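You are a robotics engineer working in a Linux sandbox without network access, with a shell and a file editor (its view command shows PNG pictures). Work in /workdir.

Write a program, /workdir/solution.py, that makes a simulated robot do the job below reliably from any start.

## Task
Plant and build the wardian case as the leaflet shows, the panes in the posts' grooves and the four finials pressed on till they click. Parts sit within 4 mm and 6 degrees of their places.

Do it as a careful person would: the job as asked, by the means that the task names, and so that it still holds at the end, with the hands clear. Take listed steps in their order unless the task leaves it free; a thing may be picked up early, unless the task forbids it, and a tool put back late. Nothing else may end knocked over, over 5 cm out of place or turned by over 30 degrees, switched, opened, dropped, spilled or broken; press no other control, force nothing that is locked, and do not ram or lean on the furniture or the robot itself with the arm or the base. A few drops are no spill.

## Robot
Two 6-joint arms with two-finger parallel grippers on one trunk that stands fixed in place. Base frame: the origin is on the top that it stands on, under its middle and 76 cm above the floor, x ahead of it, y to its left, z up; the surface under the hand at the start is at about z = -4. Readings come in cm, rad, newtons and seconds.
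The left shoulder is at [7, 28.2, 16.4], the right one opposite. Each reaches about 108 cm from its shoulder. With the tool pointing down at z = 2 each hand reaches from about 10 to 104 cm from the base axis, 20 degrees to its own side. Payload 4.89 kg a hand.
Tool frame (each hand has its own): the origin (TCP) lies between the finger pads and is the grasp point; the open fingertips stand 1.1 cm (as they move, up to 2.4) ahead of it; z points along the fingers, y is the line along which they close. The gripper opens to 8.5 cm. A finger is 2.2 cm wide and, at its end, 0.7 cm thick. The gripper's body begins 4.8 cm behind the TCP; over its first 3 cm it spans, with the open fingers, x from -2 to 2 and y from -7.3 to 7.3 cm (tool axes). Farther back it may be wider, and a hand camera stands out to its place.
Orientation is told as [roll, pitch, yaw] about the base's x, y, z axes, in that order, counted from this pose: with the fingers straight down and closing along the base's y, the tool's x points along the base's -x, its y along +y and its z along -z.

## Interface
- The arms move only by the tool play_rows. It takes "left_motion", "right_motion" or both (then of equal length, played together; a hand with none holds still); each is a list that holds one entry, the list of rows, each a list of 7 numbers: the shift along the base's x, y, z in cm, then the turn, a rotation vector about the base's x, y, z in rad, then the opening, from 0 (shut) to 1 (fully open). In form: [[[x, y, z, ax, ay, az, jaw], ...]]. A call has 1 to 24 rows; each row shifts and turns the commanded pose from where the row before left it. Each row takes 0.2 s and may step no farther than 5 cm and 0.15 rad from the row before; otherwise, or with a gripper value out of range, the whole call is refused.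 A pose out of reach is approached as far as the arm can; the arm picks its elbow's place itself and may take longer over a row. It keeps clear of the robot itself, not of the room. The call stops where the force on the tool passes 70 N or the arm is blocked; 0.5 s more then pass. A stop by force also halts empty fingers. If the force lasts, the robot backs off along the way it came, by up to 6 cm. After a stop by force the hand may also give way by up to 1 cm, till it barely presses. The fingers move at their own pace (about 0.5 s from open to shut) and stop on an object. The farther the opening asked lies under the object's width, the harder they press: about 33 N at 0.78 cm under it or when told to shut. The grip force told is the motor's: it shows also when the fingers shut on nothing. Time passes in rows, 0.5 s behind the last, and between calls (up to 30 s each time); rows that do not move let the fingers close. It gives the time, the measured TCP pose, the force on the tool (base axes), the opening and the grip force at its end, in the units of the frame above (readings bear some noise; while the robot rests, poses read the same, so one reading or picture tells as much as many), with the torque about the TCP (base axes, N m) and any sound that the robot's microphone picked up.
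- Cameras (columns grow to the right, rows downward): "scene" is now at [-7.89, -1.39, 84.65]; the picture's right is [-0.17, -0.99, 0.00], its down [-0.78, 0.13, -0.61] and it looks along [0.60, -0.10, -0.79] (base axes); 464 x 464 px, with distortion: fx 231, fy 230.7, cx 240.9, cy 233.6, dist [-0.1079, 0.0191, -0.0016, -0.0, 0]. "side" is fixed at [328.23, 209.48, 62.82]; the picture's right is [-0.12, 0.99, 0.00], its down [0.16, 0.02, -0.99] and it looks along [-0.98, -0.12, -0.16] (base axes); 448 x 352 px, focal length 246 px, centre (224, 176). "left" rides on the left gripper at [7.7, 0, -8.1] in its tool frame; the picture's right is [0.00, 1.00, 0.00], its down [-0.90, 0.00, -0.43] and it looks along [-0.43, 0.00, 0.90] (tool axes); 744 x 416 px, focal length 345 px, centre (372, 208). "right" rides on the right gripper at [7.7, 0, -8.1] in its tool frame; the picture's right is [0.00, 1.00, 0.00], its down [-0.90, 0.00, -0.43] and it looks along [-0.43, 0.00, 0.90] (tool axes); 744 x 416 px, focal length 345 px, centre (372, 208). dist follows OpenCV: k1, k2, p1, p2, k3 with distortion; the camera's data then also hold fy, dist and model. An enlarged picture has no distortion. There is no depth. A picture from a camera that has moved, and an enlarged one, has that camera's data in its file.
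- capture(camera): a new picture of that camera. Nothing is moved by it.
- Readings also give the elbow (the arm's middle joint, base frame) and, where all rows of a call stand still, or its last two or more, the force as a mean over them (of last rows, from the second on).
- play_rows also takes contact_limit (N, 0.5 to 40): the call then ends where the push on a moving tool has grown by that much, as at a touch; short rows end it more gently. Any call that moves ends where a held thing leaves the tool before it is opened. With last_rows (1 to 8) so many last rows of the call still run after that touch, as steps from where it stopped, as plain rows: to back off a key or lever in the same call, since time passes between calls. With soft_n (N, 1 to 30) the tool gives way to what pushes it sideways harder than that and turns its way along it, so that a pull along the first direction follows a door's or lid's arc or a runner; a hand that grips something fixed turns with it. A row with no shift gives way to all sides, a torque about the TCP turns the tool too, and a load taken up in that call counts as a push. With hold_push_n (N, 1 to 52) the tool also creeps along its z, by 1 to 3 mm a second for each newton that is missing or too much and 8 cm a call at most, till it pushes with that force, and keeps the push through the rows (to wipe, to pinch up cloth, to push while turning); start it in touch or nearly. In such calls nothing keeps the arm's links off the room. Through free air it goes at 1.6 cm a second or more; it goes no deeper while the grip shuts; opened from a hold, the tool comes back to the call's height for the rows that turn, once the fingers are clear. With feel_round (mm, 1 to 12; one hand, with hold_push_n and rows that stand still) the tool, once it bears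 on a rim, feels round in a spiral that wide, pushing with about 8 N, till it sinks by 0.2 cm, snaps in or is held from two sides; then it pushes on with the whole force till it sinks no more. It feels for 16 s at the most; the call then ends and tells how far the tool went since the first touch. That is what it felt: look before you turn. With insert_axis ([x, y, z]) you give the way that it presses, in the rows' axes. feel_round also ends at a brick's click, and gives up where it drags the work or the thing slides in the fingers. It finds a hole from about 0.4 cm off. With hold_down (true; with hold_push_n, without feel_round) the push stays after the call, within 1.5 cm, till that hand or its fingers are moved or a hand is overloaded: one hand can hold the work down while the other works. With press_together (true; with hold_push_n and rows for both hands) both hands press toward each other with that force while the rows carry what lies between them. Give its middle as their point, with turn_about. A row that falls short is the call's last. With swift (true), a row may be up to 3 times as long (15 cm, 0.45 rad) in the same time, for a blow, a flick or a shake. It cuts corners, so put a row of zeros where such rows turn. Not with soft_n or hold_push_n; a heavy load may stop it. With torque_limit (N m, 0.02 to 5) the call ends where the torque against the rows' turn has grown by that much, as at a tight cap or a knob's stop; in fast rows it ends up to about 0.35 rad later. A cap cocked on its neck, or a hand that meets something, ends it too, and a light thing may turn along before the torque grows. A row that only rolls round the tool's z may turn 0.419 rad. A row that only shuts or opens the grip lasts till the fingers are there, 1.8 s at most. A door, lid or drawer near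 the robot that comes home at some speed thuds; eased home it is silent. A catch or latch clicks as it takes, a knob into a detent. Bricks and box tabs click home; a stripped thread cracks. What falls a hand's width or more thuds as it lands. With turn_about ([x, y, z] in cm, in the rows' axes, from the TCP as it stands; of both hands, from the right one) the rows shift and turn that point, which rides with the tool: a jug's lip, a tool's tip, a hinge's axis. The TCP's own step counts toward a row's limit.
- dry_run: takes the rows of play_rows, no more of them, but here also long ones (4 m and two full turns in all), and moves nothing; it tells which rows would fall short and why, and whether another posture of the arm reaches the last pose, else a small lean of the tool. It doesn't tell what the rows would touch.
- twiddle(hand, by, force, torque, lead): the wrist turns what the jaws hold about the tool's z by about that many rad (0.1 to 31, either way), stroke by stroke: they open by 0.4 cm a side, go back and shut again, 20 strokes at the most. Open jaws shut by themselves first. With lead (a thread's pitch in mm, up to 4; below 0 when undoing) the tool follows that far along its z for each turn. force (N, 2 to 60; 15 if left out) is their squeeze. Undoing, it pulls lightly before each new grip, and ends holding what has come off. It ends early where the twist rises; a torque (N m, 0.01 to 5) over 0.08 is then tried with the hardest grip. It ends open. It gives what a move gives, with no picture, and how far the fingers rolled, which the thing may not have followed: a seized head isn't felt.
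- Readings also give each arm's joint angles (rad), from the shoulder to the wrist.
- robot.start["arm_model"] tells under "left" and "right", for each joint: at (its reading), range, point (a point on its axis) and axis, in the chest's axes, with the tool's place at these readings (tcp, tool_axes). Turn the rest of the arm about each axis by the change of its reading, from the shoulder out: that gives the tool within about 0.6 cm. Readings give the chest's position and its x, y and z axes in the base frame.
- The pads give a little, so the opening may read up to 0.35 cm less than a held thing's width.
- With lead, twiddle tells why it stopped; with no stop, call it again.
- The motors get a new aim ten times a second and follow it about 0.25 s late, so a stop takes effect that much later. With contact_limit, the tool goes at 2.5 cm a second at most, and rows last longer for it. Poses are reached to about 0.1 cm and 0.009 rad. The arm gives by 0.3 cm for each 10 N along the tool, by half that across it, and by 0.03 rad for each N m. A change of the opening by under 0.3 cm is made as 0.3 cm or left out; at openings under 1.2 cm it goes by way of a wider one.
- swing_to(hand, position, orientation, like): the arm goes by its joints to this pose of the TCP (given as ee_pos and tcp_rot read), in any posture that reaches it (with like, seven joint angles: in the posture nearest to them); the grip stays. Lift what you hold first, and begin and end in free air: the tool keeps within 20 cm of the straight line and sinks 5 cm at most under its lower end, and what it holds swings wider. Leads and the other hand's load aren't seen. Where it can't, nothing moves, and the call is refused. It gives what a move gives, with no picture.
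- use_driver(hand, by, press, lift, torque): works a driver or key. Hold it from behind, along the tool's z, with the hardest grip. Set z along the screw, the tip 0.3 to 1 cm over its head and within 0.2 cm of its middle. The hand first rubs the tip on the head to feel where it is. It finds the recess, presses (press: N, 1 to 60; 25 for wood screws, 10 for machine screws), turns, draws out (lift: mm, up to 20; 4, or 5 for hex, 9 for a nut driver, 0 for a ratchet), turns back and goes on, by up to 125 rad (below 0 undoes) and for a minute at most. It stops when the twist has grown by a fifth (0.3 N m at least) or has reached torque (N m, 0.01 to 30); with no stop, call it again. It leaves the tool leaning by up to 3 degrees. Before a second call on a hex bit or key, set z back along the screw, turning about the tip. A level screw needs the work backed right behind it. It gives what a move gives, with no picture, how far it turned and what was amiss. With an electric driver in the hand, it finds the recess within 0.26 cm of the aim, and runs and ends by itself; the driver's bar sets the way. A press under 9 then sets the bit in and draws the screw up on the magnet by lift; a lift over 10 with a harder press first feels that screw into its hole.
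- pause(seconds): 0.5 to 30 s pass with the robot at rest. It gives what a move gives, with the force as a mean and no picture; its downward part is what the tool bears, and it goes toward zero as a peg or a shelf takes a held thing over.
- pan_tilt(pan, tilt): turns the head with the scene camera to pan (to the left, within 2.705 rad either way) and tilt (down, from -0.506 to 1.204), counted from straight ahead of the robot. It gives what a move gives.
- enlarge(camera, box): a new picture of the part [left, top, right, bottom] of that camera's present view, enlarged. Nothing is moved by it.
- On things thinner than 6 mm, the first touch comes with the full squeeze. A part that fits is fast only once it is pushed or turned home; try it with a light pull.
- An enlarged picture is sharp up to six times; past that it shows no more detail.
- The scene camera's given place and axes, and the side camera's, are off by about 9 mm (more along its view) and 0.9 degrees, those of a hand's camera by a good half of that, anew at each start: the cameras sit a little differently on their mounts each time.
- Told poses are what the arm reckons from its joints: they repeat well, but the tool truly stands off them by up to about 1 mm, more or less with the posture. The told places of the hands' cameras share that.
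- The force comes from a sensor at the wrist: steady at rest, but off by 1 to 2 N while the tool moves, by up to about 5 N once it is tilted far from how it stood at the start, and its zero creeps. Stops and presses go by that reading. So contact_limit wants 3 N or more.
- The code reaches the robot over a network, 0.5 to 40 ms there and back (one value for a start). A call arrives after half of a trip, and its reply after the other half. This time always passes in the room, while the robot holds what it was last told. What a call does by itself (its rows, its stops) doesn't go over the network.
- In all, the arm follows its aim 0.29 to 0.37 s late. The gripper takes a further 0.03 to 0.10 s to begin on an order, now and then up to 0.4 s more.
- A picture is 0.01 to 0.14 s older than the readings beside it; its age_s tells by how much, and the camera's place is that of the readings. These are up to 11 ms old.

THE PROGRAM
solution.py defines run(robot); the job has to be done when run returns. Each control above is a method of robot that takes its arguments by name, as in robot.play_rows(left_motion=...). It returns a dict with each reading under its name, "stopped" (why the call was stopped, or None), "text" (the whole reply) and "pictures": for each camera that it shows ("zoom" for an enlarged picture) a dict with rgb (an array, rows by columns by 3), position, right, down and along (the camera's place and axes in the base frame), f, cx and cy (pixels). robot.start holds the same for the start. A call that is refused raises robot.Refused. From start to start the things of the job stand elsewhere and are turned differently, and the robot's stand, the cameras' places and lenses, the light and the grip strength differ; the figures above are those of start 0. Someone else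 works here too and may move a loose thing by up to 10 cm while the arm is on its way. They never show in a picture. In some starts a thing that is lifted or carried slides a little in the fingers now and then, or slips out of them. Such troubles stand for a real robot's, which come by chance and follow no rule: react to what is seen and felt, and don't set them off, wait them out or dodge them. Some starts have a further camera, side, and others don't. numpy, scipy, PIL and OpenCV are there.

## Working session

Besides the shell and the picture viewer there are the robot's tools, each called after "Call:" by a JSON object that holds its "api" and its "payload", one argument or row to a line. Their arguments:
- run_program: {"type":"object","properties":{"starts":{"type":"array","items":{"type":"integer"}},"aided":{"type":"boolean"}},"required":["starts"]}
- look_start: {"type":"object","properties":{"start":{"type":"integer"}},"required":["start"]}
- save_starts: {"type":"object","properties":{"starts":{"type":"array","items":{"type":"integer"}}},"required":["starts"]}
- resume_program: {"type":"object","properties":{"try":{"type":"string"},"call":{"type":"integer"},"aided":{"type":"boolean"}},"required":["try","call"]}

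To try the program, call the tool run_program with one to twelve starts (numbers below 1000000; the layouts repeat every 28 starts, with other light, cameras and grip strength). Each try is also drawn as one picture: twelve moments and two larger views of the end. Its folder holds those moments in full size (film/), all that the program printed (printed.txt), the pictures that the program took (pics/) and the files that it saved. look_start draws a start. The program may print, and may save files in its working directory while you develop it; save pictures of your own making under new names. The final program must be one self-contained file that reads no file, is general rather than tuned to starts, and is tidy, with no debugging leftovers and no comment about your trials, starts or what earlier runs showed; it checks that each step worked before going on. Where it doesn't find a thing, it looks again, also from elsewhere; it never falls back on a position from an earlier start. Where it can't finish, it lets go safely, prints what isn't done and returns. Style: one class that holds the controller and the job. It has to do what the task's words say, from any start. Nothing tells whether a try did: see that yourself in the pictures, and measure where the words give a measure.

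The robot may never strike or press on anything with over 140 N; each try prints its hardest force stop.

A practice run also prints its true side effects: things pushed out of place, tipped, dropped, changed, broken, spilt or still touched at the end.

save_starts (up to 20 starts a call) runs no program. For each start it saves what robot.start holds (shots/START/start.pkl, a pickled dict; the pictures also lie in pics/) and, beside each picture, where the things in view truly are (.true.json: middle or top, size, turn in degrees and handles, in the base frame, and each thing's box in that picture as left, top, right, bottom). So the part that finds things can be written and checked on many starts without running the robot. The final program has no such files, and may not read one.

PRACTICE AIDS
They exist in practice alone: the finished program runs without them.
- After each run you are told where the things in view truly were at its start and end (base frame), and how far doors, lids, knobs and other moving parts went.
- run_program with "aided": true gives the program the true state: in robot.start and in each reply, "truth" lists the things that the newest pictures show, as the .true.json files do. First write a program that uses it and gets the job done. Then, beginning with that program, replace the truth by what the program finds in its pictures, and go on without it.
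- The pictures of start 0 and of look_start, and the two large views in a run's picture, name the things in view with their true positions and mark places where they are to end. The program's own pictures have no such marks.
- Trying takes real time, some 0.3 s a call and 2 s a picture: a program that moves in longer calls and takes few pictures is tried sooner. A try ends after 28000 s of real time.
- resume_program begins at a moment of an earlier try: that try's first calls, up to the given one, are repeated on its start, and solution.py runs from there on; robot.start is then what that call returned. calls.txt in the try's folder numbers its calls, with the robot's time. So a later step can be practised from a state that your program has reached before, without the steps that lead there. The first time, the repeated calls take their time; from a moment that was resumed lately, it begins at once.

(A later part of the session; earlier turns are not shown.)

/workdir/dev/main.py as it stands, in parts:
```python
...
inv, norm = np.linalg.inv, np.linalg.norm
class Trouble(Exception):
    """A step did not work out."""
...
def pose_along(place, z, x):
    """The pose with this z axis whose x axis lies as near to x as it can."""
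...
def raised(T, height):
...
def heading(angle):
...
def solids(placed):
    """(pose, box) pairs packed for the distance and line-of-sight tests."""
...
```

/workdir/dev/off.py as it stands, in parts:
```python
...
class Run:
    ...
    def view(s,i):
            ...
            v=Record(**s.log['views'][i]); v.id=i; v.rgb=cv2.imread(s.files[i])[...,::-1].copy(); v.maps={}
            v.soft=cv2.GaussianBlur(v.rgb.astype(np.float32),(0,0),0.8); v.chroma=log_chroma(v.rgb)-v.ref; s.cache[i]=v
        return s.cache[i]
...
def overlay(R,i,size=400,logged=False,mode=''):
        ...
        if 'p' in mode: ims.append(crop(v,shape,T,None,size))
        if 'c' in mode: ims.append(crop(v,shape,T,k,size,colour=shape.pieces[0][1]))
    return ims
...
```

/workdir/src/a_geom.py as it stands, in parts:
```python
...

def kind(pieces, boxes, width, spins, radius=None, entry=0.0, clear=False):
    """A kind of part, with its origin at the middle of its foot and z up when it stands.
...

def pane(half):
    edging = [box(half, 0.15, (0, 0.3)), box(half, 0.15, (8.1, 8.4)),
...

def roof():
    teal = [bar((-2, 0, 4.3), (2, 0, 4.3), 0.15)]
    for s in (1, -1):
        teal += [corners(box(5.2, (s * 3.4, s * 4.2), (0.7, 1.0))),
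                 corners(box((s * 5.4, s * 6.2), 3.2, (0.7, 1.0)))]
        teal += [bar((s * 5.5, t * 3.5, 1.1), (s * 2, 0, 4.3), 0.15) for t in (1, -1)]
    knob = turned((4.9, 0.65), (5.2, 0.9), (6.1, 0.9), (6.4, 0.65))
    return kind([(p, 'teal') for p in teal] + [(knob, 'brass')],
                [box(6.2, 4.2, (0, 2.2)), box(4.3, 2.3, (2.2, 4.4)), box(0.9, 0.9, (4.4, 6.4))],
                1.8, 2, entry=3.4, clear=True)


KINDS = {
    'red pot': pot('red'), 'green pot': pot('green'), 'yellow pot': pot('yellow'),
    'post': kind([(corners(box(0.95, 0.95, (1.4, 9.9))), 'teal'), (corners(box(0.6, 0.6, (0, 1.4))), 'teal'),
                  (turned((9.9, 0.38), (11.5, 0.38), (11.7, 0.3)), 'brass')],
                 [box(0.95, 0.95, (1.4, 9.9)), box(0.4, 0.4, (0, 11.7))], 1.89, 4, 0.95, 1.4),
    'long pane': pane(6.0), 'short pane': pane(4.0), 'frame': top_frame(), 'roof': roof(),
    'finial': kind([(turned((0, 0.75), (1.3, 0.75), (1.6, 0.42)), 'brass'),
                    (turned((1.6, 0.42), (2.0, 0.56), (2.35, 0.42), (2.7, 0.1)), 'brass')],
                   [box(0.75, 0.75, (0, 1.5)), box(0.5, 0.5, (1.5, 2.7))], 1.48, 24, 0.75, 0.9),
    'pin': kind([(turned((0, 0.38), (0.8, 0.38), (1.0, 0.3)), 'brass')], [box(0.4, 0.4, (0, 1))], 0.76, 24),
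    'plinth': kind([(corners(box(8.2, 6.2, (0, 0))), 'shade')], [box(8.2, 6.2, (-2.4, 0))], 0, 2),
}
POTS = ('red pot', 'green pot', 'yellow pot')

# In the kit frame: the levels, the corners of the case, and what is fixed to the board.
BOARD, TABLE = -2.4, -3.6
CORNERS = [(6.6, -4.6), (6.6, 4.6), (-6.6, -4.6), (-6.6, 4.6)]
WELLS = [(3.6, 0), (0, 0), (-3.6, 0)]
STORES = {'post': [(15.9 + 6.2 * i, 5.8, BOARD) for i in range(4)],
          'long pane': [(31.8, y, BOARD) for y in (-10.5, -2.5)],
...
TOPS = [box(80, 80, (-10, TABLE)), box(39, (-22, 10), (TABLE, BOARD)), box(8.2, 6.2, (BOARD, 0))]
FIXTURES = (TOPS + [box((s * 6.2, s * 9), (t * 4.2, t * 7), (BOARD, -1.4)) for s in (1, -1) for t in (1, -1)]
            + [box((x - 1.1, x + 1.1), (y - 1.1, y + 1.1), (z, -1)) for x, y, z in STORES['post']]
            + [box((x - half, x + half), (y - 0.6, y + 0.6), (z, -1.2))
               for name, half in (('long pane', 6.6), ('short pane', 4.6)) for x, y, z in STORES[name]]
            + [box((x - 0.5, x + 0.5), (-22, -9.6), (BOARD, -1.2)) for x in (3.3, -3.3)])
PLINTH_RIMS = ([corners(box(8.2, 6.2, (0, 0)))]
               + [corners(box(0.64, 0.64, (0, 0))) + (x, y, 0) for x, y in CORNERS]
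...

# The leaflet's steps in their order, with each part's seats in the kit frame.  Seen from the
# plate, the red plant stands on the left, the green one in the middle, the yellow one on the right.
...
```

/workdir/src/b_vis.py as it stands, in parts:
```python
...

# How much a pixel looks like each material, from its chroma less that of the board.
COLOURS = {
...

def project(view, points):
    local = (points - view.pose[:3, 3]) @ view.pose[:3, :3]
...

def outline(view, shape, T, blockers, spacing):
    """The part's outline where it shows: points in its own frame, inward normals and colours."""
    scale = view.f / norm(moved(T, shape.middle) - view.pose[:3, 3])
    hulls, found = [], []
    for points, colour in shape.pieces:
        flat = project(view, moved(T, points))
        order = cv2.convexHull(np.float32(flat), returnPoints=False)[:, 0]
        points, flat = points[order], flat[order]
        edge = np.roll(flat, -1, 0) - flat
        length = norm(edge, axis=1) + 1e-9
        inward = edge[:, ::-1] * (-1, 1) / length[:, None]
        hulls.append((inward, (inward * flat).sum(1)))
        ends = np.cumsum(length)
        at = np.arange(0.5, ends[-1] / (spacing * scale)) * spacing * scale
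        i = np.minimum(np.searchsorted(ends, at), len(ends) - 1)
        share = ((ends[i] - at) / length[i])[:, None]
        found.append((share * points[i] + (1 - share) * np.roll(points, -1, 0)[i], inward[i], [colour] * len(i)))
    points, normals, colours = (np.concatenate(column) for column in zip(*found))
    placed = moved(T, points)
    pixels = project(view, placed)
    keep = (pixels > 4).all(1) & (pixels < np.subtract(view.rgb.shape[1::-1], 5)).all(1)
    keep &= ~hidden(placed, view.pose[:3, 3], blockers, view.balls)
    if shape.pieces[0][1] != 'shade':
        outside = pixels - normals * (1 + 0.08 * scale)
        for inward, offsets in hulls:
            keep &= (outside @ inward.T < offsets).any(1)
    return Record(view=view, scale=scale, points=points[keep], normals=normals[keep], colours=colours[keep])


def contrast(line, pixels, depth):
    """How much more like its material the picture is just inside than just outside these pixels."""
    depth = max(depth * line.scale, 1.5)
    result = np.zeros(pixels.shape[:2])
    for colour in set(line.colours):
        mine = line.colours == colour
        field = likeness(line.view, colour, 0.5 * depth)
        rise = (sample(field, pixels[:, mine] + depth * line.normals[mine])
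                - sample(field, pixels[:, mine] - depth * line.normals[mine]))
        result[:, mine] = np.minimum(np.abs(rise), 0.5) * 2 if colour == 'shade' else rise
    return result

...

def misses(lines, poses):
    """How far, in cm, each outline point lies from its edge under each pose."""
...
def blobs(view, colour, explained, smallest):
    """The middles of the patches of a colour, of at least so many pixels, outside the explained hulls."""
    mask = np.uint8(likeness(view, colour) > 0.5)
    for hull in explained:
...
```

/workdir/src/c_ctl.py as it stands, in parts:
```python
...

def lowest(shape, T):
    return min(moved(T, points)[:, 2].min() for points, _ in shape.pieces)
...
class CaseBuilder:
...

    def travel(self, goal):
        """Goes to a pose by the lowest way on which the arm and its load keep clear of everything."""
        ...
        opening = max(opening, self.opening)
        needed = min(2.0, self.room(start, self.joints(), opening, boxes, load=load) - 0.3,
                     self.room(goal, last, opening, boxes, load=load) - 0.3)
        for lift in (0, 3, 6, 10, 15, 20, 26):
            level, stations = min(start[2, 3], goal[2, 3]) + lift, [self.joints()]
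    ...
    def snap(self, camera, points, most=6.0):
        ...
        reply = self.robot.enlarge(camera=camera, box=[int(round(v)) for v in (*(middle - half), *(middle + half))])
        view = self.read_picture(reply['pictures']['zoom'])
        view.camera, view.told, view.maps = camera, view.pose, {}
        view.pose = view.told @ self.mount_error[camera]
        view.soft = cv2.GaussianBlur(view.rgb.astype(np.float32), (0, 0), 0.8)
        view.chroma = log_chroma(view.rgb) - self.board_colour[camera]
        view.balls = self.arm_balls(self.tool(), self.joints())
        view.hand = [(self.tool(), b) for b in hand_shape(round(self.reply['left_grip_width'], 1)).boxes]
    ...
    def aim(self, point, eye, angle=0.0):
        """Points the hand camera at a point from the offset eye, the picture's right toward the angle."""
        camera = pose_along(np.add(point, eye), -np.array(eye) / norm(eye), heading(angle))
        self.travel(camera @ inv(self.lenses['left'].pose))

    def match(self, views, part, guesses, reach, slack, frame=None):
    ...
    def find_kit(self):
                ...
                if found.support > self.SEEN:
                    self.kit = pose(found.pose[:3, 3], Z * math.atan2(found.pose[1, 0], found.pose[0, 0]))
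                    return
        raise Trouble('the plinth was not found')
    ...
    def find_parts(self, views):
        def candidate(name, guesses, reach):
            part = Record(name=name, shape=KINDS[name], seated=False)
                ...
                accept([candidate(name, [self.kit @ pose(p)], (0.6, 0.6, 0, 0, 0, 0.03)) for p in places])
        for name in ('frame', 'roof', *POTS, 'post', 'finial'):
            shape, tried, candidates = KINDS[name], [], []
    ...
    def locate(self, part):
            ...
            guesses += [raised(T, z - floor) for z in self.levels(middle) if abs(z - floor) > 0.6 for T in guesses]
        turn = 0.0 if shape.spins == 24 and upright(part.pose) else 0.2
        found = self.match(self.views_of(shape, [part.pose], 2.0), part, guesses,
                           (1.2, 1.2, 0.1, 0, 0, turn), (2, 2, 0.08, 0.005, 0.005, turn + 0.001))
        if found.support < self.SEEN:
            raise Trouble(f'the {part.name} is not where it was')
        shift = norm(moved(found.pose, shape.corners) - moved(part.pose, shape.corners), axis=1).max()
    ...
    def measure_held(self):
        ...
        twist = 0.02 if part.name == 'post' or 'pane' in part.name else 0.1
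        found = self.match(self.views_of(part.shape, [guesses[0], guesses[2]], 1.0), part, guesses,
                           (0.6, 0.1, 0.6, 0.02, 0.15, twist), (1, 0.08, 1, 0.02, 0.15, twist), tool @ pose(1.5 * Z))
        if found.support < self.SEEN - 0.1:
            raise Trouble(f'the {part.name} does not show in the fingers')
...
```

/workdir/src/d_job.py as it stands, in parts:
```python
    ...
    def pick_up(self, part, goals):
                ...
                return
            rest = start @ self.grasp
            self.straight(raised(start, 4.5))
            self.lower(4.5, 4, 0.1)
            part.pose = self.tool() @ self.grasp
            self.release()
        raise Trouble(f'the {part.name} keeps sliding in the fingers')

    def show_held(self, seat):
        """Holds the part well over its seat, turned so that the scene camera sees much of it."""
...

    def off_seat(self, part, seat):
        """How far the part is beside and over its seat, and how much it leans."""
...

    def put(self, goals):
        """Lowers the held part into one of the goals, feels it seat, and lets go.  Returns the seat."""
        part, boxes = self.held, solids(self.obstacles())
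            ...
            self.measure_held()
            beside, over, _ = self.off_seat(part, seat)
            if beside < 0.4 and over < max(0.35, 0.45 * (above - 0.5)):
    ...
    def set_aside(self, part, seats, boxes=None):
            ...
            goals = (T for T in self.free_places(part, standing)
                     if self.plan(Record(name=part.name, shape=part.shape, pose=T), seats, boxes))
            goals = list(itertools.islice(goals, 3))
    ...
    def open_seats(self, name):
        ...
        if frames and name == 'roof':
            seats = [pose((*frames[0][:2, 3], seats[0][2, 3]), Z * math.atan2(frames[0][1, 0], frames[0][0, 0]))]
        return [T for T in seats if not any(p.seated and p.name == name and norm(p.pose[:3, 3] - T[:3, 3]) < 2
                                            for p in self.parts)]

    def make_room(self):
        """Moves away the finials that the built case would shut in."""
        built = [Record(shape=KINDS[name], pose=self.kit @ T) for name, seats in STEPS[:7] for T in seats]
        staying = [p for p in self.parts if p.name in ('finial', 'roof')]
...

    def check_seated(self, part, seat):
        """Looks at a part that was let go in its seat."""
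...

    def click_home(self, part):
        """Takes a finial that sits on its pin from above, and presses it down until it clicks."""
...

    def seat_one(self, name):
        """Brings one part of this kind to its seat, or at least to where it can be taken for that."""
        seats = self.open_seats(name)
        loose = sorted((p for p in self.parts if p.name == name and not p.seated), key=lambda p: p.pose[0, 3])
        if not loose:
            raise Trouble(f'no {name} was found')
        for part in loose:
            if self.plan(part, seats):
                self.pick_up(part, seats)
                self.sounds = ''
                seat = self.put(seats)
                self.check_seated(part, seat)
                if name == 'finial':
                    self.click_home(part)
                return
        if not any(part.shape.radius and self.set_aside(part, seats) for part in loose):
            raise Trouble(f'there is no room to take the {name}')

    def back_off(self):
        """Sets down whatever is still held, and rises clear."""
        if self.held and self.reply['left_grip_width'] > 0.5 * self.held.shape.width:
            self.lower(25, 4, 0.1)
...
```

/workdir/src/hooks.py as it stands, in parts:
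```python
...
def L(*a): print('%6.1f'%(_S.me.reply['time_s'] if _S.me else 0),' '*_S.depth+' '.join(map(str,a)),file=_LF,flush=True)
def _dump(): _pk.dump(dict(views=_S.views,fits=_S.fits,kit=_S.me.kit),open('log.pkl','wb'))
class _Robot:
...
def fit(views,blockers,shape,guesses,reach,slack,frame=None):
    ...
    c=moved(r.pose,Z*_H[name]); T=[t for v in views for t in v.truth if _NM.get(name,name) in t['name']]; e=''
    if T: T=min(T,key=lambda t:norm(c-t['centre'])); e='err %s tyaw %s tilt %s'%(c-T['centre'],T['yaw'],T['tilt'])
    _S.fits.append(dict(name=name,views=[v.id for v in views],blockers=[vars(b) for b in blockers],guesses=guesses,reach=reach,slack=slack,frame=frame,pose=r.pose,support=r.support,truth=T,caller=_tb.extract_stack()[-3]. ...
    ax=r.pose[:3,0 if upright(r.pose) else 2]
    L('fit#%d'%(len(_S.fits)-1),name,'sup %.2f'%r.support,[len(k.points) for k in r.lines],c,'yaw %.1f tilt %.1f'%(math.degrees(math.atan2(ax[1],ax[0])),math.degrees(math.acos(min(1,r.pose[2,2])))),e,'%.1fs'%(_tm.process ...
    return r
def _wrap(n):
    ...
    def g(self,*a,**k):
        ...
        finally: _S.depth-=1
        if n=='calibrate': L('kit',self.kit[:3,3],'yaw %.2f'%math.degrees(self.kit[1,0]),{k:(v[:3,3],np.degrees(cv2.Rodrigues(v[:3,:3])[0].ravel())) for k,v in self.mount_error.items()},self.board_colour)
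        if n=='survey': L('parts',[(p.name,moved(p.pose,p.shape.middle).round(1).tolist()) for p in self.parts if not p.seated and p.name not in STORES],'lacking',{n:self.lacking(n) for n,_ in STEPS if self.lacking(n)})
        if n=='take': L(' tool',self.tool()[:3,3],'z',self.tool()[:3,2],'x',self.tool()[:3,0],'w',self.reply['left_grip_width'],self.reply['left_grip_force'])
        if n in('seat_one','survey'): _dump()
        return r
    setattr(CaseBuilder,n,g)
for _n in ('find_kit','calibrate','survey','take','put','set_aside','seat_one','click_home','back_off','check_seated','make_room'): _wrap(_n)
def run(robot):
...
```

View /tmp/a.png

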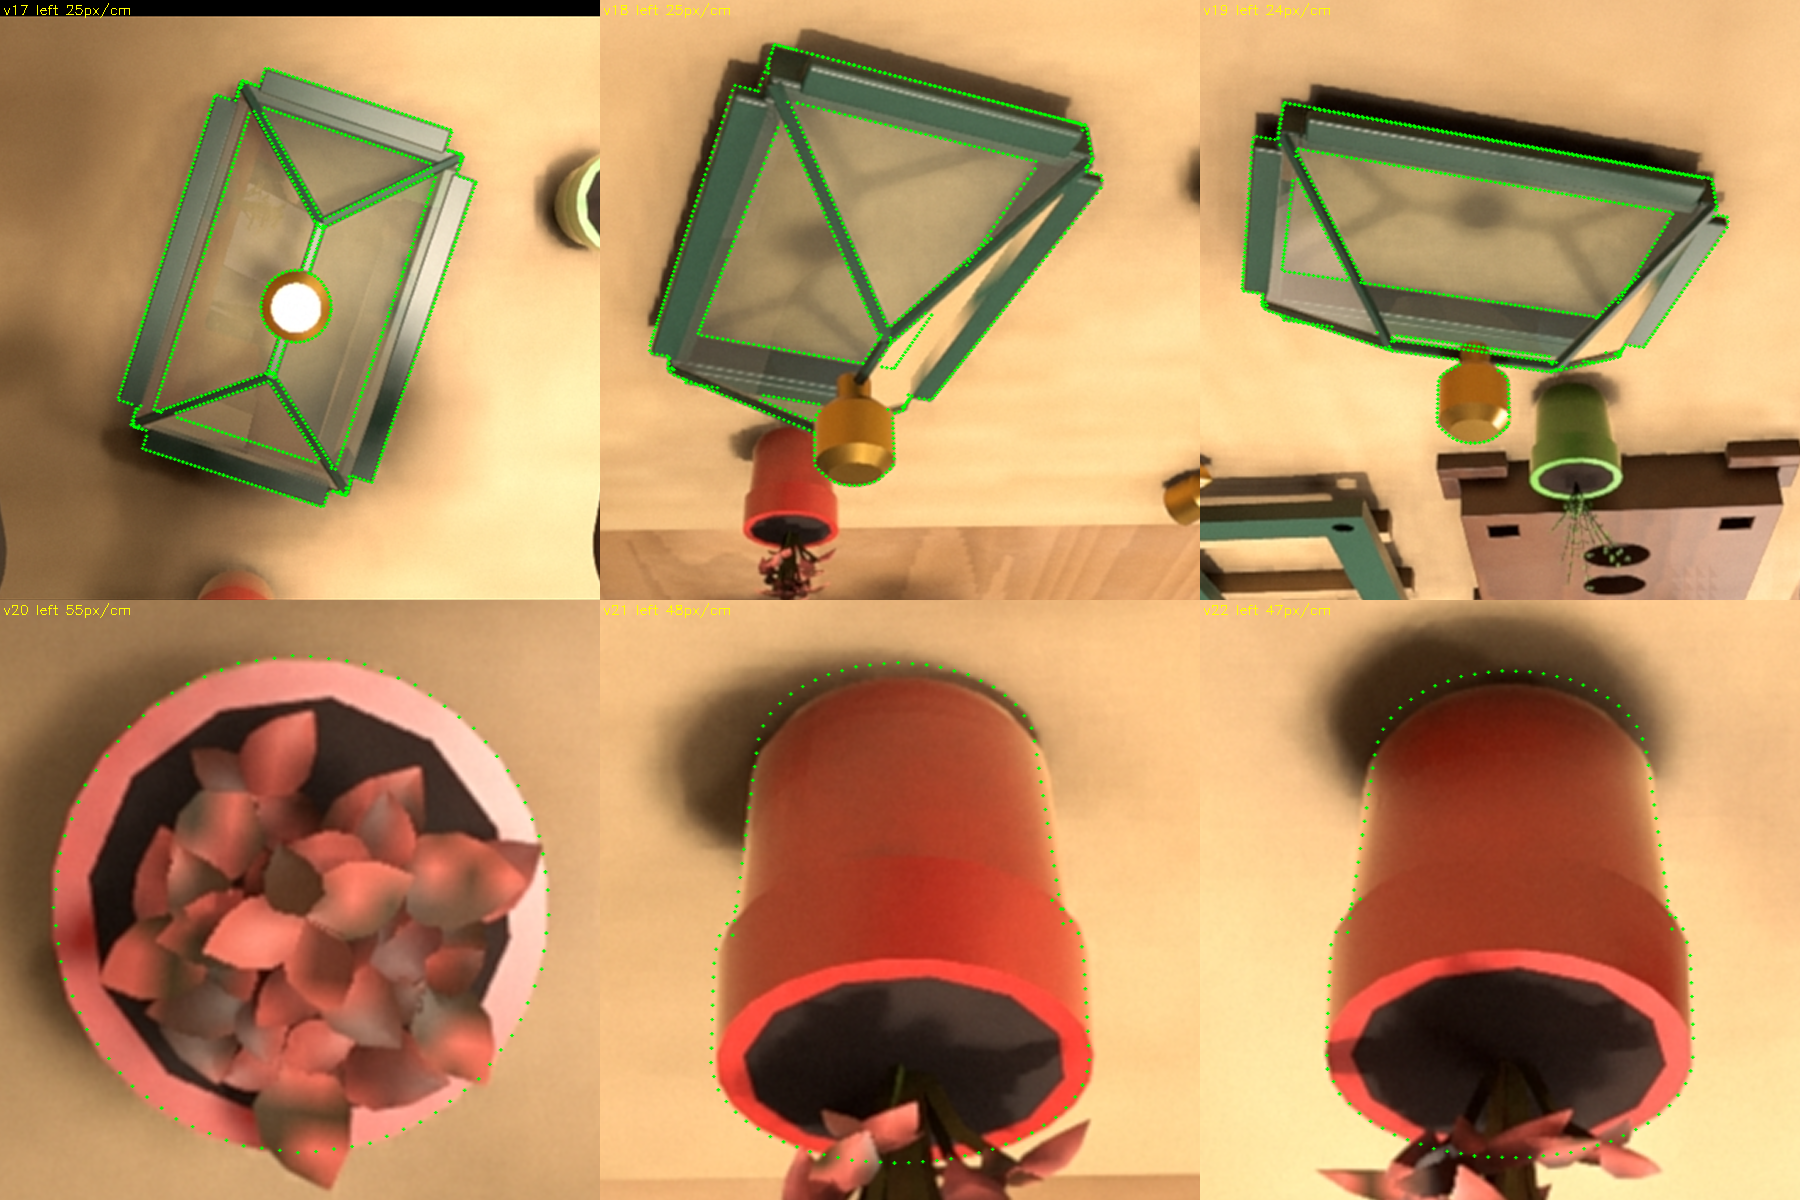

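```bash
cd /workdir && python3 - <<'E'
s=open('src/a_geom.py').read()
a=s.index('def kind('); b=s.index('def pane(')
s=s[:a]+'''def kind(pieces, boxes, width, spins, radius=None, entry=0.0, clear=False, marks=()):
    """A kind of part, with its origin at the middle of its foot and z up when it stands.

    pieces: convex coloured pieces that make its outline; boxes: the room that it takes;
    width: between the fingers; spins: how many turns about z leave it the same (24: round);
    radius: the height of its axis when it lies; entry: how far over its seat it first meets it;
    clear: it hides nothing; marks: flat convex patches that face up.
    """
    return Record(pieces=pieces, boxes=boxes, width=width, spins=spins, radius=radius, entry=entry, clear=clear,
                  marks=marks, middle=np.vstack([p for p, _ in pieces or marks]).mean(0) * Z,
                  corners=np.vstack([corners(b) for b in boxes]))


def pot(colour):
    return kind([(turned((0, 1.1), (0.25, 1.26), (2.25, 1.42)), colour), (turned((2.25, 1.54), (3.25, 1.54)), colour)],
                [box(1.54, 1.54, (0, 3.3)), box(1.2, 1.2, (3.3, 6.9))], 3.08, 24, 1.54, 1.0,
                marks=[(turned((3.22, 1.3)), 'dark')])


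'''+s[b:]
a=s.index('def roof('); b=s.index('KINDS = {')
s=s[:a]+'''def roof():
    teal = [bar((-2.2, 0, 4.22), (2.2, 0, 4.22), 0.1)]
    for s in (1, -1):
        teal += [corners(b) for b in (box(5, (s * 3.6, s * 4.2), (0.7, 1)), box((s * 5.6, s * 6.2), 3, (0.7, 1)),
                                      box(5.6, (s * 3.15, s * 3.58), (0, 1)), box((s * 5.15, s * 5.6), 3.58, (0, 1)))]
        teal += [bar((s * 5.45, t * 3.45, 1.1), (s * 2.2, 0, 4.22), 0.1) for t in (1, -1)]
    knob = turned((4.7, 0.5), (5.05, 0.9), (6.13, 0.9), (6.4, 0.64))
    return kind([(p, 'teal') for p in teal] + [(knob, 'brass')],
                [box(6.2, 4.2, (0, 2.2)), box(4.3, 2.3, (2.2, 4.4)), box(0.9, 0.9, (4.4, 6.4))],
                1.8, 2, entry=3.4, clear=True)


def plinth():
    rims = ([corners(box(8.2, 6.2, 0))] + [corners(box(0.64, 0.64, 0)) + (x, y, 0) for x, y in CORNERS]
            + [turned((0, 1.42)) + (x, y, 0) for x, y in WELLS])
    return kind([], [box(8.2, 6.2, (-2.4, 0))], 0, 2, marks=[(rim, 'plain') for rim in rims])


# In the kit frame: the heights of the board and the table, the case's corners and the pots' wells.
BOARD, TABLE = -2.4, -3.6
CORNERS = [(6.6, -4.6), (6.6, 4.6), (-6.6, -4.6), (-6.6, 4.6)]
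WELLS = [(3.6, 0), (0, 0), (-3.6, 0)]

'''+s[b:]
s=s.replace('''    'pin': kind([(turned((0, 0.38), (0.8, 0.38), (1.0, 0.3)), 'brass')], [box(0.4, 0.4, (0, 1))], 0.76, 24),
    'plinth': kind([(corners(box(8.2, 6.2, (0, 0))), 'shade')], [box(8.2, 6.2, (-2.4, 0))], 0, 2),
''','''    'plinth': plinth(),
''')
s=s.replace('''# In the kit frame: the levels, the corners of the case, and what is fixed to the board.
BOARD, TABLE = -2.4, -3.6
CORNERS = [(6.6, -4.6), (6.6, 4.6), (-6.6, -4.6), (-6.6, 4.6)]
WELLS = [(3.6, 0), (0, 0), (-3.6, 0)]
STORES''','''# The racks that the kit comes in, and all else that is fixed to its board, in the kit frame.
STORES''')
a=s.index('PLINTH_RIMS = '); b=s.index("# The leaflet's steps")
s=s[:a]+'\n'+s[b:]
open('src/a_geom.py','w').write(s)

s=open('src/b_vis.py').read()
a=s.index('# How much a pixel'); b=s.index('def project(')
s=s[:a]+'''# How much a pixel looks like each material, from its chroma less that of the board and from how
# much darker it is than its surroundings.  Teal paint mirrors the wood at a flat angle and pales
# in glare, so darkness and a cool tint count for it too.
COLOURS = {
    'teal': lambda a, b, dark: (0.5 * ramp(0.5 * b - a, 0.08, 0.25) * ramp(b, 0.35, 0.15)
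                                + 0.5 * ramp(dark - a - 0.5 * np.minimum(b, 0), 0.2, 0.55)),
    'brass': lambda a, b, dark: ramp(b, 0.12, 0.45) * ramp(a, -0.35, -0.2),
    'copper': lambda a, b, dark: ramp(a + b, 0.15, 0.55) * ramp(a, 0.03, 0.2),
    'red': lambda a, b, dark: ramp(a - 0.5 * b, 0.1, 0.65),
    'green': lambda a, b, dark: ramp(b - a, 0.2, 0.7) * ramp(-a, 0.1, 0.3) * ramp(b, -0.1, 0.15),
    'yellow': lambda a, b, dark: ramp(b - 2 * np.maximum(a, 0), 0.1, 0.5) * ramp(a, -0.35, -0.2),
    'dark': lambda a, b, dark: ramp(dark, 0.3, 1.1) * ramp(np.hypot(a + 0.15, b + 0.25), 0.7, 0.3),
    'plain': lambda a, b, dark: 0 * a,
}


def develop(view, board_colour):
    """Prepares a picture for matching."""
    view.maps = {}
    view.light = np.log(cv2.GaussianBlur(view.rgb.astype(np.float32), (0, 0), 0.8) + 20)
    view.chroma = log_chroma(view.rgb) - board_colour
    shade = view.chroma[..., 2]
    around_it = cv2.dilate(cv2.blur(shade, (9, 9)), np.ones((61, 61), np.uint8))
    view.dark = cv2.blur(around_it, (31, 31)) - shade


def likeness(view, colour, blur=0.0):
    """The picture as a map of one material, blurred by some pixels."""
    key = colour, round(blur)
    if key not in view.maps:
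        plain = np.float32(COLOURS[colour](view.chroma[..., 0], view.chroma[..., 1], view.dark))
        view.maps[key] = cv2.GaussianBlur(plain, (0, 0), key[1]) if key[1] else plain
    return view.maps[key]


'''+s[b:]
a=s.index('def outline('); b=s.index('def misses(')
s=s[:a]+'''def outline(view, shape, T, blockers, spacing):
    """The part's outline where it shows: points in its own frame, inward normals and colours."""
    sight = view.pose[:3, 3] - moved(T, shape.middle)
    scale = view.f / norm(sight)
    marks = shape.marks if sight @ T[:3, 2] > 0.3 * norm(sight) else ()
    hulls, found = [], []
    for number, (points, colour) in enumerate((*shape.pieces, *marks)):
        flat = project(view, moved(T, points))
        order = cv2.convexHull(np.float32(flat), returnPoints=False)[:, 0]
        points, flat = points[order], flat[order]
        edge = np.roll(flat, -1, 0) - flat
        length = norm(edge, axis=1) + 1e-9
        inward = edge[:, ::-1] * (-1, 1) / length[:, None]
        hulls.append((inward, (inward * flat).sum(1)))
        ends = np.cumsum(length)
        at = np.arange(0.5, ends[-1] / (spacing * scale)) * spacing * scale
        i = np.minimum(np.searchsorted(ends, at), len(ends) - 1)
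        share = ((ends[i] - at) / length[i])[:, None]
        found.append((share * points[i] + (1 - share) * np.roll(points, -1, 0)[i], inward[i],
                      [colour] * len(i), [number] * len(i)))
    points, normals, colours, numbers = (np.concatenate(column) for column in zip(*found))
    placed = moved(T, points)
    pixels = project(view, placed)
    keep = (pixels > 4).all(1) & (pixels < np.subtract(view.rgb.shape[1::-1], 5)).all(1)
    keep &= ~hidden(placed, view.pose[:3, 3], blockers, view.balls)
    outside = pixels - normals * (1 + 0.08 * scale)
    for inward, offsets in hulls[:len(shape.pieces)]:
        keep &= (outside @ inward.T < offsets).any(1) | (numbers >= len(shape.pieces))
    return Record(view=view, scale=scale, points=points[keep], normals=normals[keep], colours=colours[keep])


def contrast(line, pixels, depth):
    """The evidence for the outline at these pixels: its material inside only, or at least an edge."""
    depth = max(depth * line.scale, 1.5)
    inside, outside = pixels + depth * line.normals, pixels - depth * line.normals
    edge = np.abs(sample(line.view.light, inside) - sample(line.view.light, outside)).max(2)
    result = np.minimum(edge, 0.25) * np.where(line.colours == 'plain', 3.0, 0.8)
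    for colour in set(line.colours):
        mine = line.colours == colour
        field = likeness(line.view, colour, 0.5 * depth)
        result[:, mine] += sample(field, inside[:, mine]) - sample(field, outside[:, mine])
    return result


def find_edges(line, T, radius):
    """For each outline point the nearest good edge in the picture: its place and its worth."""
    reach = max(radius * line.scale, 2.5)
    steps = np.linspace(-1.2, 1.2, 31) * reach
    pixels = project(line.view, moved(T, line.points)) + steps[:, None, None] * line.normals
    sideways = line.normals[:, ::-1] * (-1, 1) * max(1.0, 0.03 * line.scale)
    gradient = norm(sum(np.exp(sample(line.view.light, pixels + k * sideways + line.normals))
                        - np.exp(sample(line.view.light, pixels + k * sideways - line.normals))
                        for k in (-1, 0, 1)), axis=2)
    worth = contrast(line, pixels, 0.07)[1:-1]
    before, here, after = gradient[:-2], gradient[1:-1], gradient[2:]
    score = (np.sqrt(here) * np.clip(worth, 0, 0.6) * ((here >= before) & (here > after))
             * np.exp(-(steps[1:-1, None] / reach) ** 2))
    best = score.argmax(0), np.arange(len(line.points))
    curve = np.minimum(before[best] - 2 * here[best] + after[best], -1e-6)
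    fine = np.clip(0.5 * (before[best] - after[best]) / curve, -0.5, 0.5) * (steps[1] - steps[0])
    line.edges = pixels[1:-1][best] + fine[:, None] * line.normals
    line.worth = ramp(worth[best], 0.08, 0.38) * (score[best] > 0)
    return line


'''+s[b:]
s=s.replace("likeness(view, colour) > 0.5)","likeness(view, colour) > 0.7)")
open('src/b_vis.py','w').write(s)
s=open('src/c_ctl.py').read()
s=s.replace('''        view.camera, view.told, view.maps = camera, view.pose, {}
''','''        view.camera, view.told = camera, view.pose
''').replace('''        view.soft = cv2.GaussianBlur(view.rgb.astype(np.float32), (0, 0), 0.8)
        view.chroma = log_chroma(view.rgb) - self.board_colour[camera]
''','''        develop(view, self.board_colour[camera])
''')
open('src/c_ctl.py','w').write(s)
s=open('dev/off.py').read()
s=s.replace("v.soft=cv2.GaussianBlur(v.rgb.astype(np.float32),(0,0),0.8); v.chroma=log_chroma(v.rgb)-v.ref;","develop(v,v.ref);").replace("colour=shape.pieces[0][1]","colour=(shape.pieces or shape.marks)[0][1]")
open('dev/off.py','w').write(s)
E
src/build.sh; cd dev; cat > boxes.py <<'E'
from off import *
def draw(v,placed,k=1.3):
    im=cv2.resize(v.rgb[...,::-1],None,fx=k,fy=k,interpolation=cv2.INTER_CUBIC)
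    for T,b in placed:
        c=moved(T,corners(b))
        if (((c-v.pose[:3,3])@v.pose[:3,2])<2).any(): continue
        p=(project(v,c)+.5)*k-.5
        for i in range(8):
            for j in (1,2,4):
                if i&j==0: cv2.line(im,tuple(np.int32(p[i]*4)),tuple(np.int32(p[i|j]*4)),(255,0,0),1,cv2.LINE_AA,2)
    return im
if __name__=='__main__':
    R=Run('015_start3'); montage([draw(R.view(i),[(R.kit,b) for b in FIXTURES[1:]],1.2) for i in (31,34,36,39)],2)
E
python3 boxes.py
```

```text
(no output)
```

View /tmp/a.png

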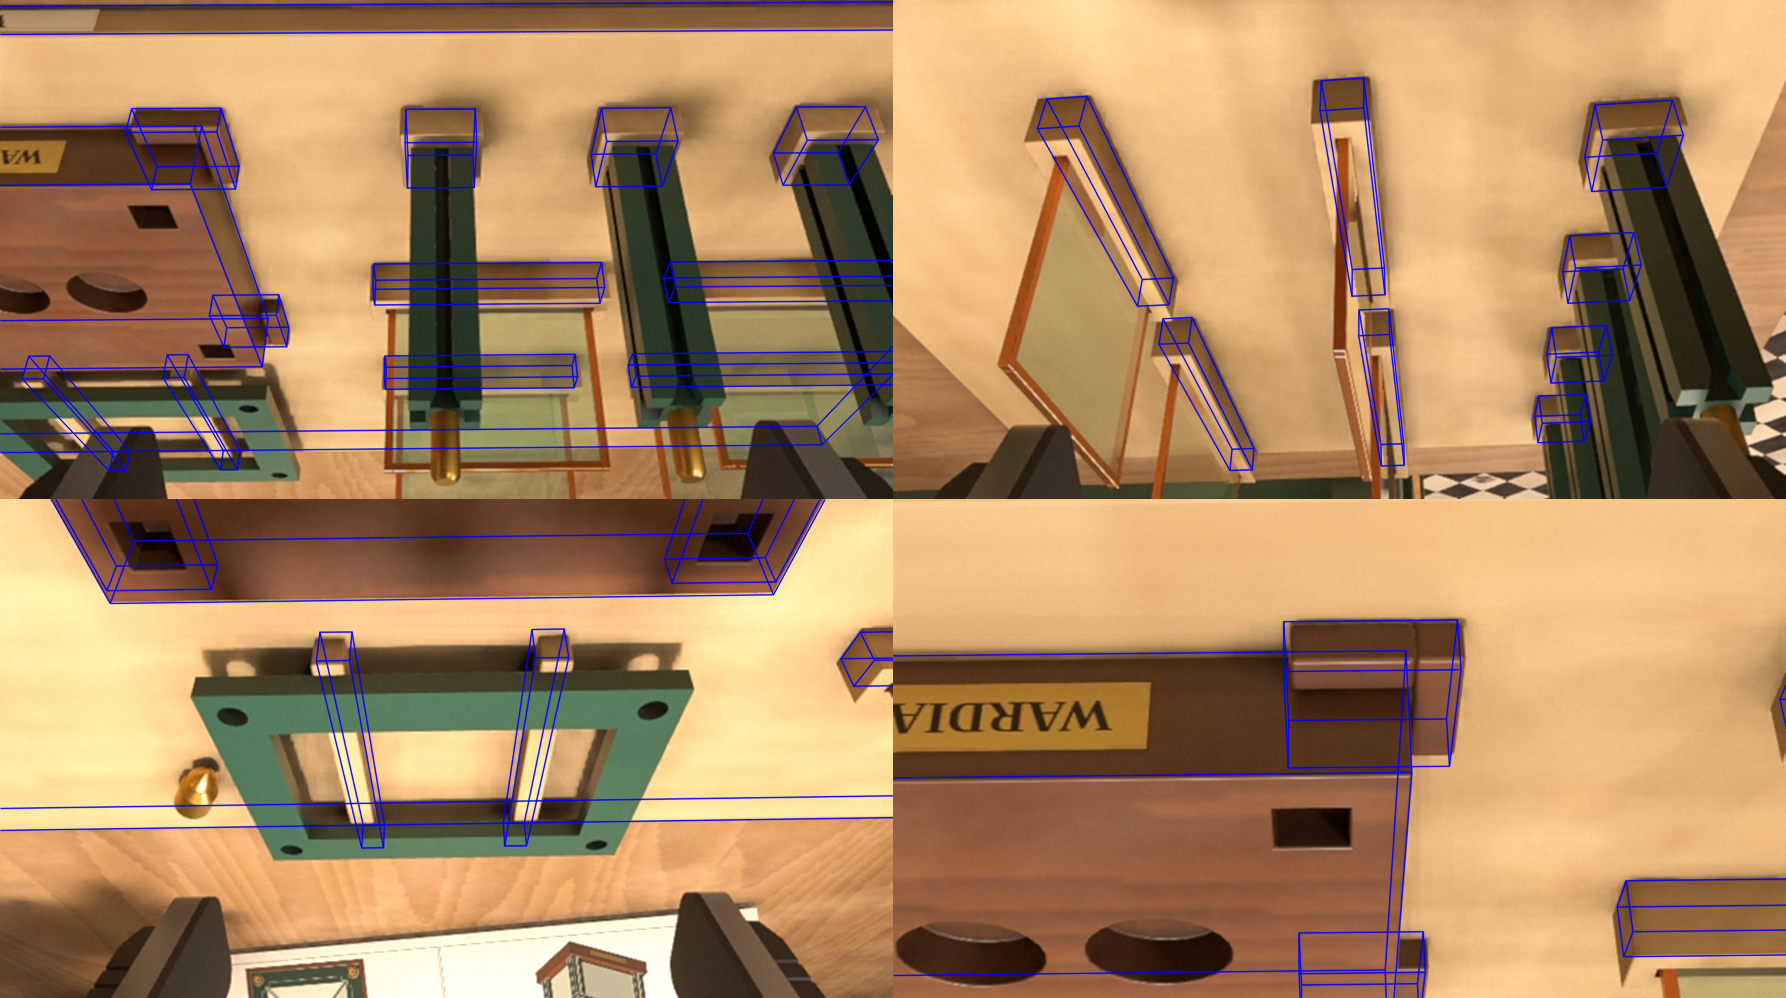

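```bash
cd /workdir && python3 - <<'E'
s=open('src/a_geom.py').read()
s=s.replace("(t * 4.2, t * 7), (BOARD, -1.4))","(t * 4.2, t * 7), (BOARD, -1.2))").replace("box((x - 1.1, x + 1.1), (y - 1.1, y + 1.1), (z, -1))","box((x - 1.2, x + 1.2), (y - 1.2, y + 1.2), (z, -1))").replace("(y - 0.6, y + 0.6), (z, -1.2))","(y - 0.65, y + 0.65), (z, -0.4))")
open('src/a_geom.py','w').write(s)
E
src/build.sh; cd dev; cat > bench.py <<'E'
from off import *
import multiprocessing as mp
H={'post':5.85,'long pane':4.2,'short pane':4.2,'frame':0.4,'roof':3.2,'finial':1.35,'red pot':3.0,'green pot':3.4,'yellow pot':3.1,'plinth':-1.2}
def one(a):
    name,flt=a; R=Run(name); out=[]
    for i,f in enumerate(R.fits):
        if not eval(flt,dict(f=f,n=f['name'],c=f['caller'])): continue
        r=R.refit(i); c=moved(r.pose,Z*H[f['name']]); T=f['truth']
        off=R.log.get('off',np.zeros(3))
        e=c-T['centre']-off if T else np.full(3,np.nan)
        out.append(dict(run=name,i=i,name=f['name'],caller=f['caller'],sup=r.support,old=f['support'],err=e,n=[len(k.points) for k in r.lines],pose=r.pose,truth=T))
        if len(R.cache)>30: R.cache.clear()
    return out
def bench(runs,flt='True'):
    with mp.Pool(2) as p: return sum(p.map(one,[(r,flt) for r in runs],1),[])
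if __name__=='__main__':
    res=bench(sys.argv[2:],sys.argv[1]); pickle.dump(res,open('/tmp/bench.pkl','wb'))
    for n in H:
        good=[r for r in res if r['name']==n and norm(r['err'])<0.6]; bad=[r for r in res if r['name']==n and not norm(r['err'])<0.6]
        if good or bad: print(n,'good',len(good),[(r['run'][-2:],r['i'],round(float(r['sup']),2)) for r in sorted(good,key=lambda r:r['sup'])[:5]],'\n    bad',len(bad),[(r['run'][-2:],r['i'],round(float(r['sup']),2)) for r in sorted(bad,key=lambda r:-r['sup'])[:5]])
E
python3 -c "
from off import *
R=Run('015_start3'); print([t for t in R.log['views'][36]['truth'] if 'post' in t['name']][-1:], [t for t in R.log['views'][36]['truth'] if 'board' in t['name'] or 'plinth' in t['name']])"; time python3 bench.py True 014_start0 014_start3 015_start3
```

```text
[{'name': 'corner post', 'centre': [77.7, 9.0, 3.1], 'size': [1.9, 1.9, 11.7], 'yaw': 180.0, 'tilt': 7, 'foot_top_z': [-2.9, 9.0]}] []
post good 8 [('t0', 10, 0.65), ('t3', 12, 0.72), ('t3', 13, 0.76), ('t3', 10, 0.77), ('t3', 10, 0.79)] 
    bad 29 [('t0', 57, 0.7), ('t0', 58, 0.67), ('t3', 58, 0.62), ('t3', 56, 0.51), ('t3', 57, 0.51)]
long pane good 2 [('t3', 15, 0.8), ('t3', 14, 0.81)] 
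    bad 4 [('t0', 14, 0.0), ('t0', 15, 0.0), ('t3', 14, 0.0), ('t3', 15, 0.0)]
short pane good 6 [('t3', 17, 0.79), ('t0', 17, 0.8), ('t3', 17, 0.84), ('t0', 16, 0.89), ('t3', 16, 0.9)] 
    bad 0 []
frame good 1 [('t3', 18, 0.8)] 
    bad 26 [('t0', 25, 0.54), ('t3', 26, 0.45), ('t3', 29, 0.25), ('t0', 28, 0.25), ('t0', 22, 0.24)]
roof good 13 [('t3', 33, 0.36), ('t0', 40, 0.4), ('t3', 23, 0.5), ('t3', 22, 0.62), ('t3', 41, 0.62)] 
    bad 24 [('t0', 35, 0.28), ('t3', 20, 0.24), ('t0', 32, 0.24), ('t0', 37, 0.23), ('t3', 24, 0.22)]
finial good 15 [('t3', 47, 0.74), ('t0', 73, 0.77), ('t3', 72, 0.79), ('t3', 64, 0.8), ('t0', 69, 0.81)] 
    bad 29 [('t3', 56, 0.62), ('t0', 71, 0.59), ('t3', 70, 0.54), ('t3', 71, 0.44), ('t3', 45, 0.44)]
red pot good 4 [('t3', 45, 0.43), ('t0', 44, 0.66), ('t3', 34, 0.67), ('t0', 43, 0.68)] 
    bad 7 [('t3', 43, 0.0), ('t3', 44, 0.0), ('t3', 46, 0.0), ('t3', 47, 0.0), ('t3', 32, 0.0)]
green pot good 5 [('t3', 49, 0.74), ('t3', 48, 0.74), ('t3', 37, 0.77), ('t3', 36, 0.77), ('t0', 45, 0.9)] 
    bad 0 []
yellow pot good 4 [('t0', 49, 0.5), ('t0', 46, 0.5), ('t3', 38, 0.52), ('t3', 50, 0.54)] 
    bad 3 [('t0', 50, 0.29), ('t0', 47, 0.18), ('t0', 48, 0.16)]
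plinth good 0 [] 
    bad 30 [('t3', 6, 0.97), ('t0', 6, 0.97), ('t3', 6, 0.97), ('t3', 9, 0.96), ('t3', 4, 0.96)]
real	2m2.207s
user	3m10.352s
sys	0m10.525s
```

```bash
cd /workdir && python3 - <<'E'
s=open('src/c_ctl.py').read()
def rep(a,b,cnt=1):
    global s
    assert s.count(a)>=1,a
    s=s.replace(a,b)
rep('''        needed = min(2.0, self.room(start, self.joints(), opening, boxes, load=load) - 0.3,
                     self.room(goal, last, opening, boxes, load=load) - 0.3)
''','''        there = self.room(goal, last, opening, boxes, load=load)
        if there < least:
            raise Trouble('a pose is too tight')
        needed = min(2.3, there, self.room(start, self.joints(), opening, boxes, load=load)) - 0.3
''')
rep("def travel(self, goal):","def travel(self, goal, least=-0.2):")
rep('''        camera = pose_along(np.add(point, eye), -np.array(eye) / norm(eye), heading(angle))
        self.travel(camera @ inv(self.lenses['left'].pose))
''','''        camera = pose_along(np.add(point, eye), -np.array(eye) / norm(eye), heading(angle))
        self.travel(camera @ inv(self.lenses['left'].pose), least=2.0)
''')
rep('''        view = self.read_picture(reply['pictures']['zoom'])
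''','''        self.sounds += str(reply.get('heard', ''))
        view = self.read_picture(reply['pictures']['zoom'])
''')
rep('''                    self.kit = pose(found.pose[:3, 3], Z * math.atan2(found.pose[1, 0], found.pose[0, 0]))
''','''                    self.kit = levelled(found.pose)
                    self.parts = [new_part(name, self.kit @ pose(p)) for name in STORES for p in STORES[name]]
''')
rep('''def lowest(shape, T):''','''def levelled(T):
    return pose(T[:3, 3], Z * math.atan2(T[1, 0], T[0, 0]))


def new_part(name, T):
    return Record(name=name, shape=KINDS[name], pose=T, seated=False)


def off_seat(T, seat):
    """How far a pose is beside and over a seat, and how much it leans."""
    shift = T[:3, 3] - seat[:3, 3]
    return norm(shift[:2]), shift[2], norm(T[:3, 2] - seat[:3, 2])


def in_seat(T, seat):
    beside, over, lean = off_seat(T, seat)
    return beside < 0.35 and abs(over) < 0.35 and lean < 0.09


def lowest(shape, T):''')
a=s.index("        def candidate(name"); b=s.index("        for name in ('frame', 'roof', *POTS")
s=s[:a]+'''        def candidate(name, guesses, reach, slack=(3, 3, 0.1, 0.01, 0.01, 0.5)):
            part = new_part(name, guesses[0])
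            middle = moved(guesses[0], part.shape.middle)
            off_centre = [np.abs(project(v, middle) / v.rgb.shape[1::-1] - 0.5).max() for v in views]
            near = [views[i] for i in np.argsort(off_centre)[:3] if off_centre[i] < 0.5]
            found = self.match(near, part, guesses, reach, slack)
            part.pose, part.support = found.pose, found.support
            return part

        def accept(candidates):
            for part in sorted(candidates, key=lambda p: -p.support):
                middle = moved(part.pose, part.shape.middle)[None]
                if part.support > self.SEEN and self.lacking(part.name) and (
                        gaps(middle, solids(self.obstacles())).min() > 0.1):
                    self.parts.append(part)

        for name, places in STORES.items():
            if self.lacking(name):
                accept([candidate(name, [self.kit @ pose(p)], (0.7, 0.7, 0, 0, 0, 0), (0.5, 0.5, 0.1, 0.05, 0.05, 0.02))
                        for p in places])
        name = self.step()
        if name and self.lacking(name):
            accept([candidate(name, [seat], (0.3, 0.3, 0.6, 0, 0, 0), (0.3, 0.3, 0.5, 0.05, 0.05, 0.02))
                    for seat in self.open_seats(name)])
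'''+s[b:]
a=s.index("        turn = 0.0 if shape.spins == 24"); b=s.index("        if found.support < self.SEEN:\n            raise Trouble(f'the {part.name} is not where")
s=s[:a]+'''        turn = 0.0 if shape.spins == 24 and upright(part.pose) else 0.15
        lean = 0.05 if upright(part.pose) and (part.name == 'post' or 'pane' in part.name) else 0.005
        found = self.match(self.views_of(shape, [part.pose], 2.0, ['left']), part, guesses,
                           (1.2, 1.2, 0.1, lean, lean, turn), (2, 2, 0.08, lean, lean, turn + 0.001))
'''+s[b:]
rep('''        found = self.match(self.views_of(part.shape, [guesses[0], guesses[2]], 1.0), part, guesses,
                           (0.6, 0.1, 0.6, 0.02, 0.15, twist), (1, 0.08, 1, 0.02, 0.15, twist), tool @ pose(1.5 * Z))
''','''        sag = 0.08 if part.name == 'frame' else 0.02
        found = self.match(self.views_of(part.shape, [guesses[0], guesses[2]], 1.0), part, guesses,
                           (0.6, 0.1, 0.6, sag, 0.15, twist), (1, 0.08, 1, sag, 0.15, twist), tool @ pose(1.5 * Z))
''')
open('src/c_ctl.py','w').write(s)

s=open('src/d_job.py').read()
rep("            rest = start @ self.grasp\n","")
a=s.index("    def off_seat("); b=s.index("    def put(")
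s=s[:a]+s[b:]
rep("beside, over, _ = self.off_seat(part, seat)","beside, over, _ = off_seat(part.pose, seat)")
rep('''                self.release()
                part.pose = seat
                return seat
''','''                self.release()
                return self.look_back(part, seat)
''')
rep('''feels it seat, and lets go.  Returns the seat."""''','''feels it seat, and lets go."""''')
rep('''    def put(self, goals):''','''    def look_back(self, part, seat):
        """Measures a part that was just let go."""
        found = self.match(self.views_of(part.shape, [seat], 2.0), part, [seat],
                           (0.4, 0.4, 0.5, 0.03, 0.03, 0.03), (0.2, 0.2, 0.3, 0.03, 0.03, 0.03))
        if found.support < self.SEEN - 0.1:
            raise Trouble(f'the {part.name} does not show where it was set')
        part.pose = found.pose

    def put(self, goals):''')
rep("if self.plan(Record(name=part.name, shape=part.shape, pose=T), seats, boxes))","if self.plan(new_part(part.name, T), seats, boxes))")
a=s.index("    def check_seated("); b=s.index("    def click_home(")
s=s[:a]+s[b:]
rep('''            seats = [pose((*frames[0][:2, 3], seats[0][2, 3]), Z * math.atan2(frames[0][1, 0], frames[0][0, 0]))]
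''','''            seats = [raised(levelled(frames[0]), seats[0][2, 3] - frames[0][2, 3])]
''')
rep('''    def make_room(self):''','''    def step(self):
        """The first kind of part that is not yet all in place."""
        return next((name for name, _ in STEPS if self.open_seats(name)), None)

    def make_room(self):''')
rep("built = [Record(shape=KINDS[name], pose=self.kit @ T) for","built = [new_part(name, self.kit @ T) for")
a=s.index("    def seat_one("); b=s.index("    def back_off(")
s=s[:a]+'''    def seat_one(self, name):
        """Brings one part of this kind a stage nearer to being fixed in its seat."""
        seats = self.open_seats(name)
        loose = sorted((p for p in self.parts if p.name == name and not p.seated), key=lambda p: p.pose[0, 3])
        if not loose:
            raise Trouble(f'no {name} was found')
        for part in loose:
            if any(in_seat(part.pose, seat) for seat in seats):
                if name == 'finial':
                    self.click_home(part)
                part.seated = True
                return
        for part in loose:
            if self.plan(part, seats):
                self.pick_up(part, seats)
                self.sounds = ''
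                return self.put(seats)
        if not any(part.shape.radius and self.set_aside(part, seats) for part in loose):
            raise Trouble(f'there is no room to take the {name}')

'''+s[b:]
open('src/d_job.py','w').write(s)
s=open('src/hooks.py').read()
rep("'check_seated',","")
rep("if n in('seat_one','survey'): _dump()","if n=='survey': _dump()")
rep("def _dump(): _pk.dump(dict(views=_S.views,fits=_S.fits,kit=_S.me.kit)","_S.off=np.zeros(3)\ndef _dump(): _pk.dump(dict(views=_S.views,fits=_S.fits,kit=_S.me.kit,off=_S.off)")
rep("        if n=='calibrate': L(","""        if n=='calibrate':
            tp=[t for v in _S.views for t in v['truth'] if 'plinth' in t['name']]; tp2=[t for v in _S.views for t in v['truth'] if 'top frame' in t['name']]
            if tp: _S.off=self.kit[:3,3]-tp[0]['centre']-1.2*Z
            elif tp2: _S.off=self.kit[:3,3]-tp2[0]['centre']-(0,15.8,.8)
        if n=='calibrate': L(""")
rep("(c-T['centre'],T['yaw']","(c-T['centre']-_S.off,T['yaw']")
rep("""    L('fit#%d'%(len(_S.fits)-1),name,""","""    if _S.fits[-1]['caller'] not in('candidate','watch','calibrate') : L('fit#%d'%(len(_S.fits)-1),_S.fits[-1]['caller'][:4],name,""")
open('src/hooks.py','w').write(s)
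E
src/build.sh
```

```text
(no output)
```

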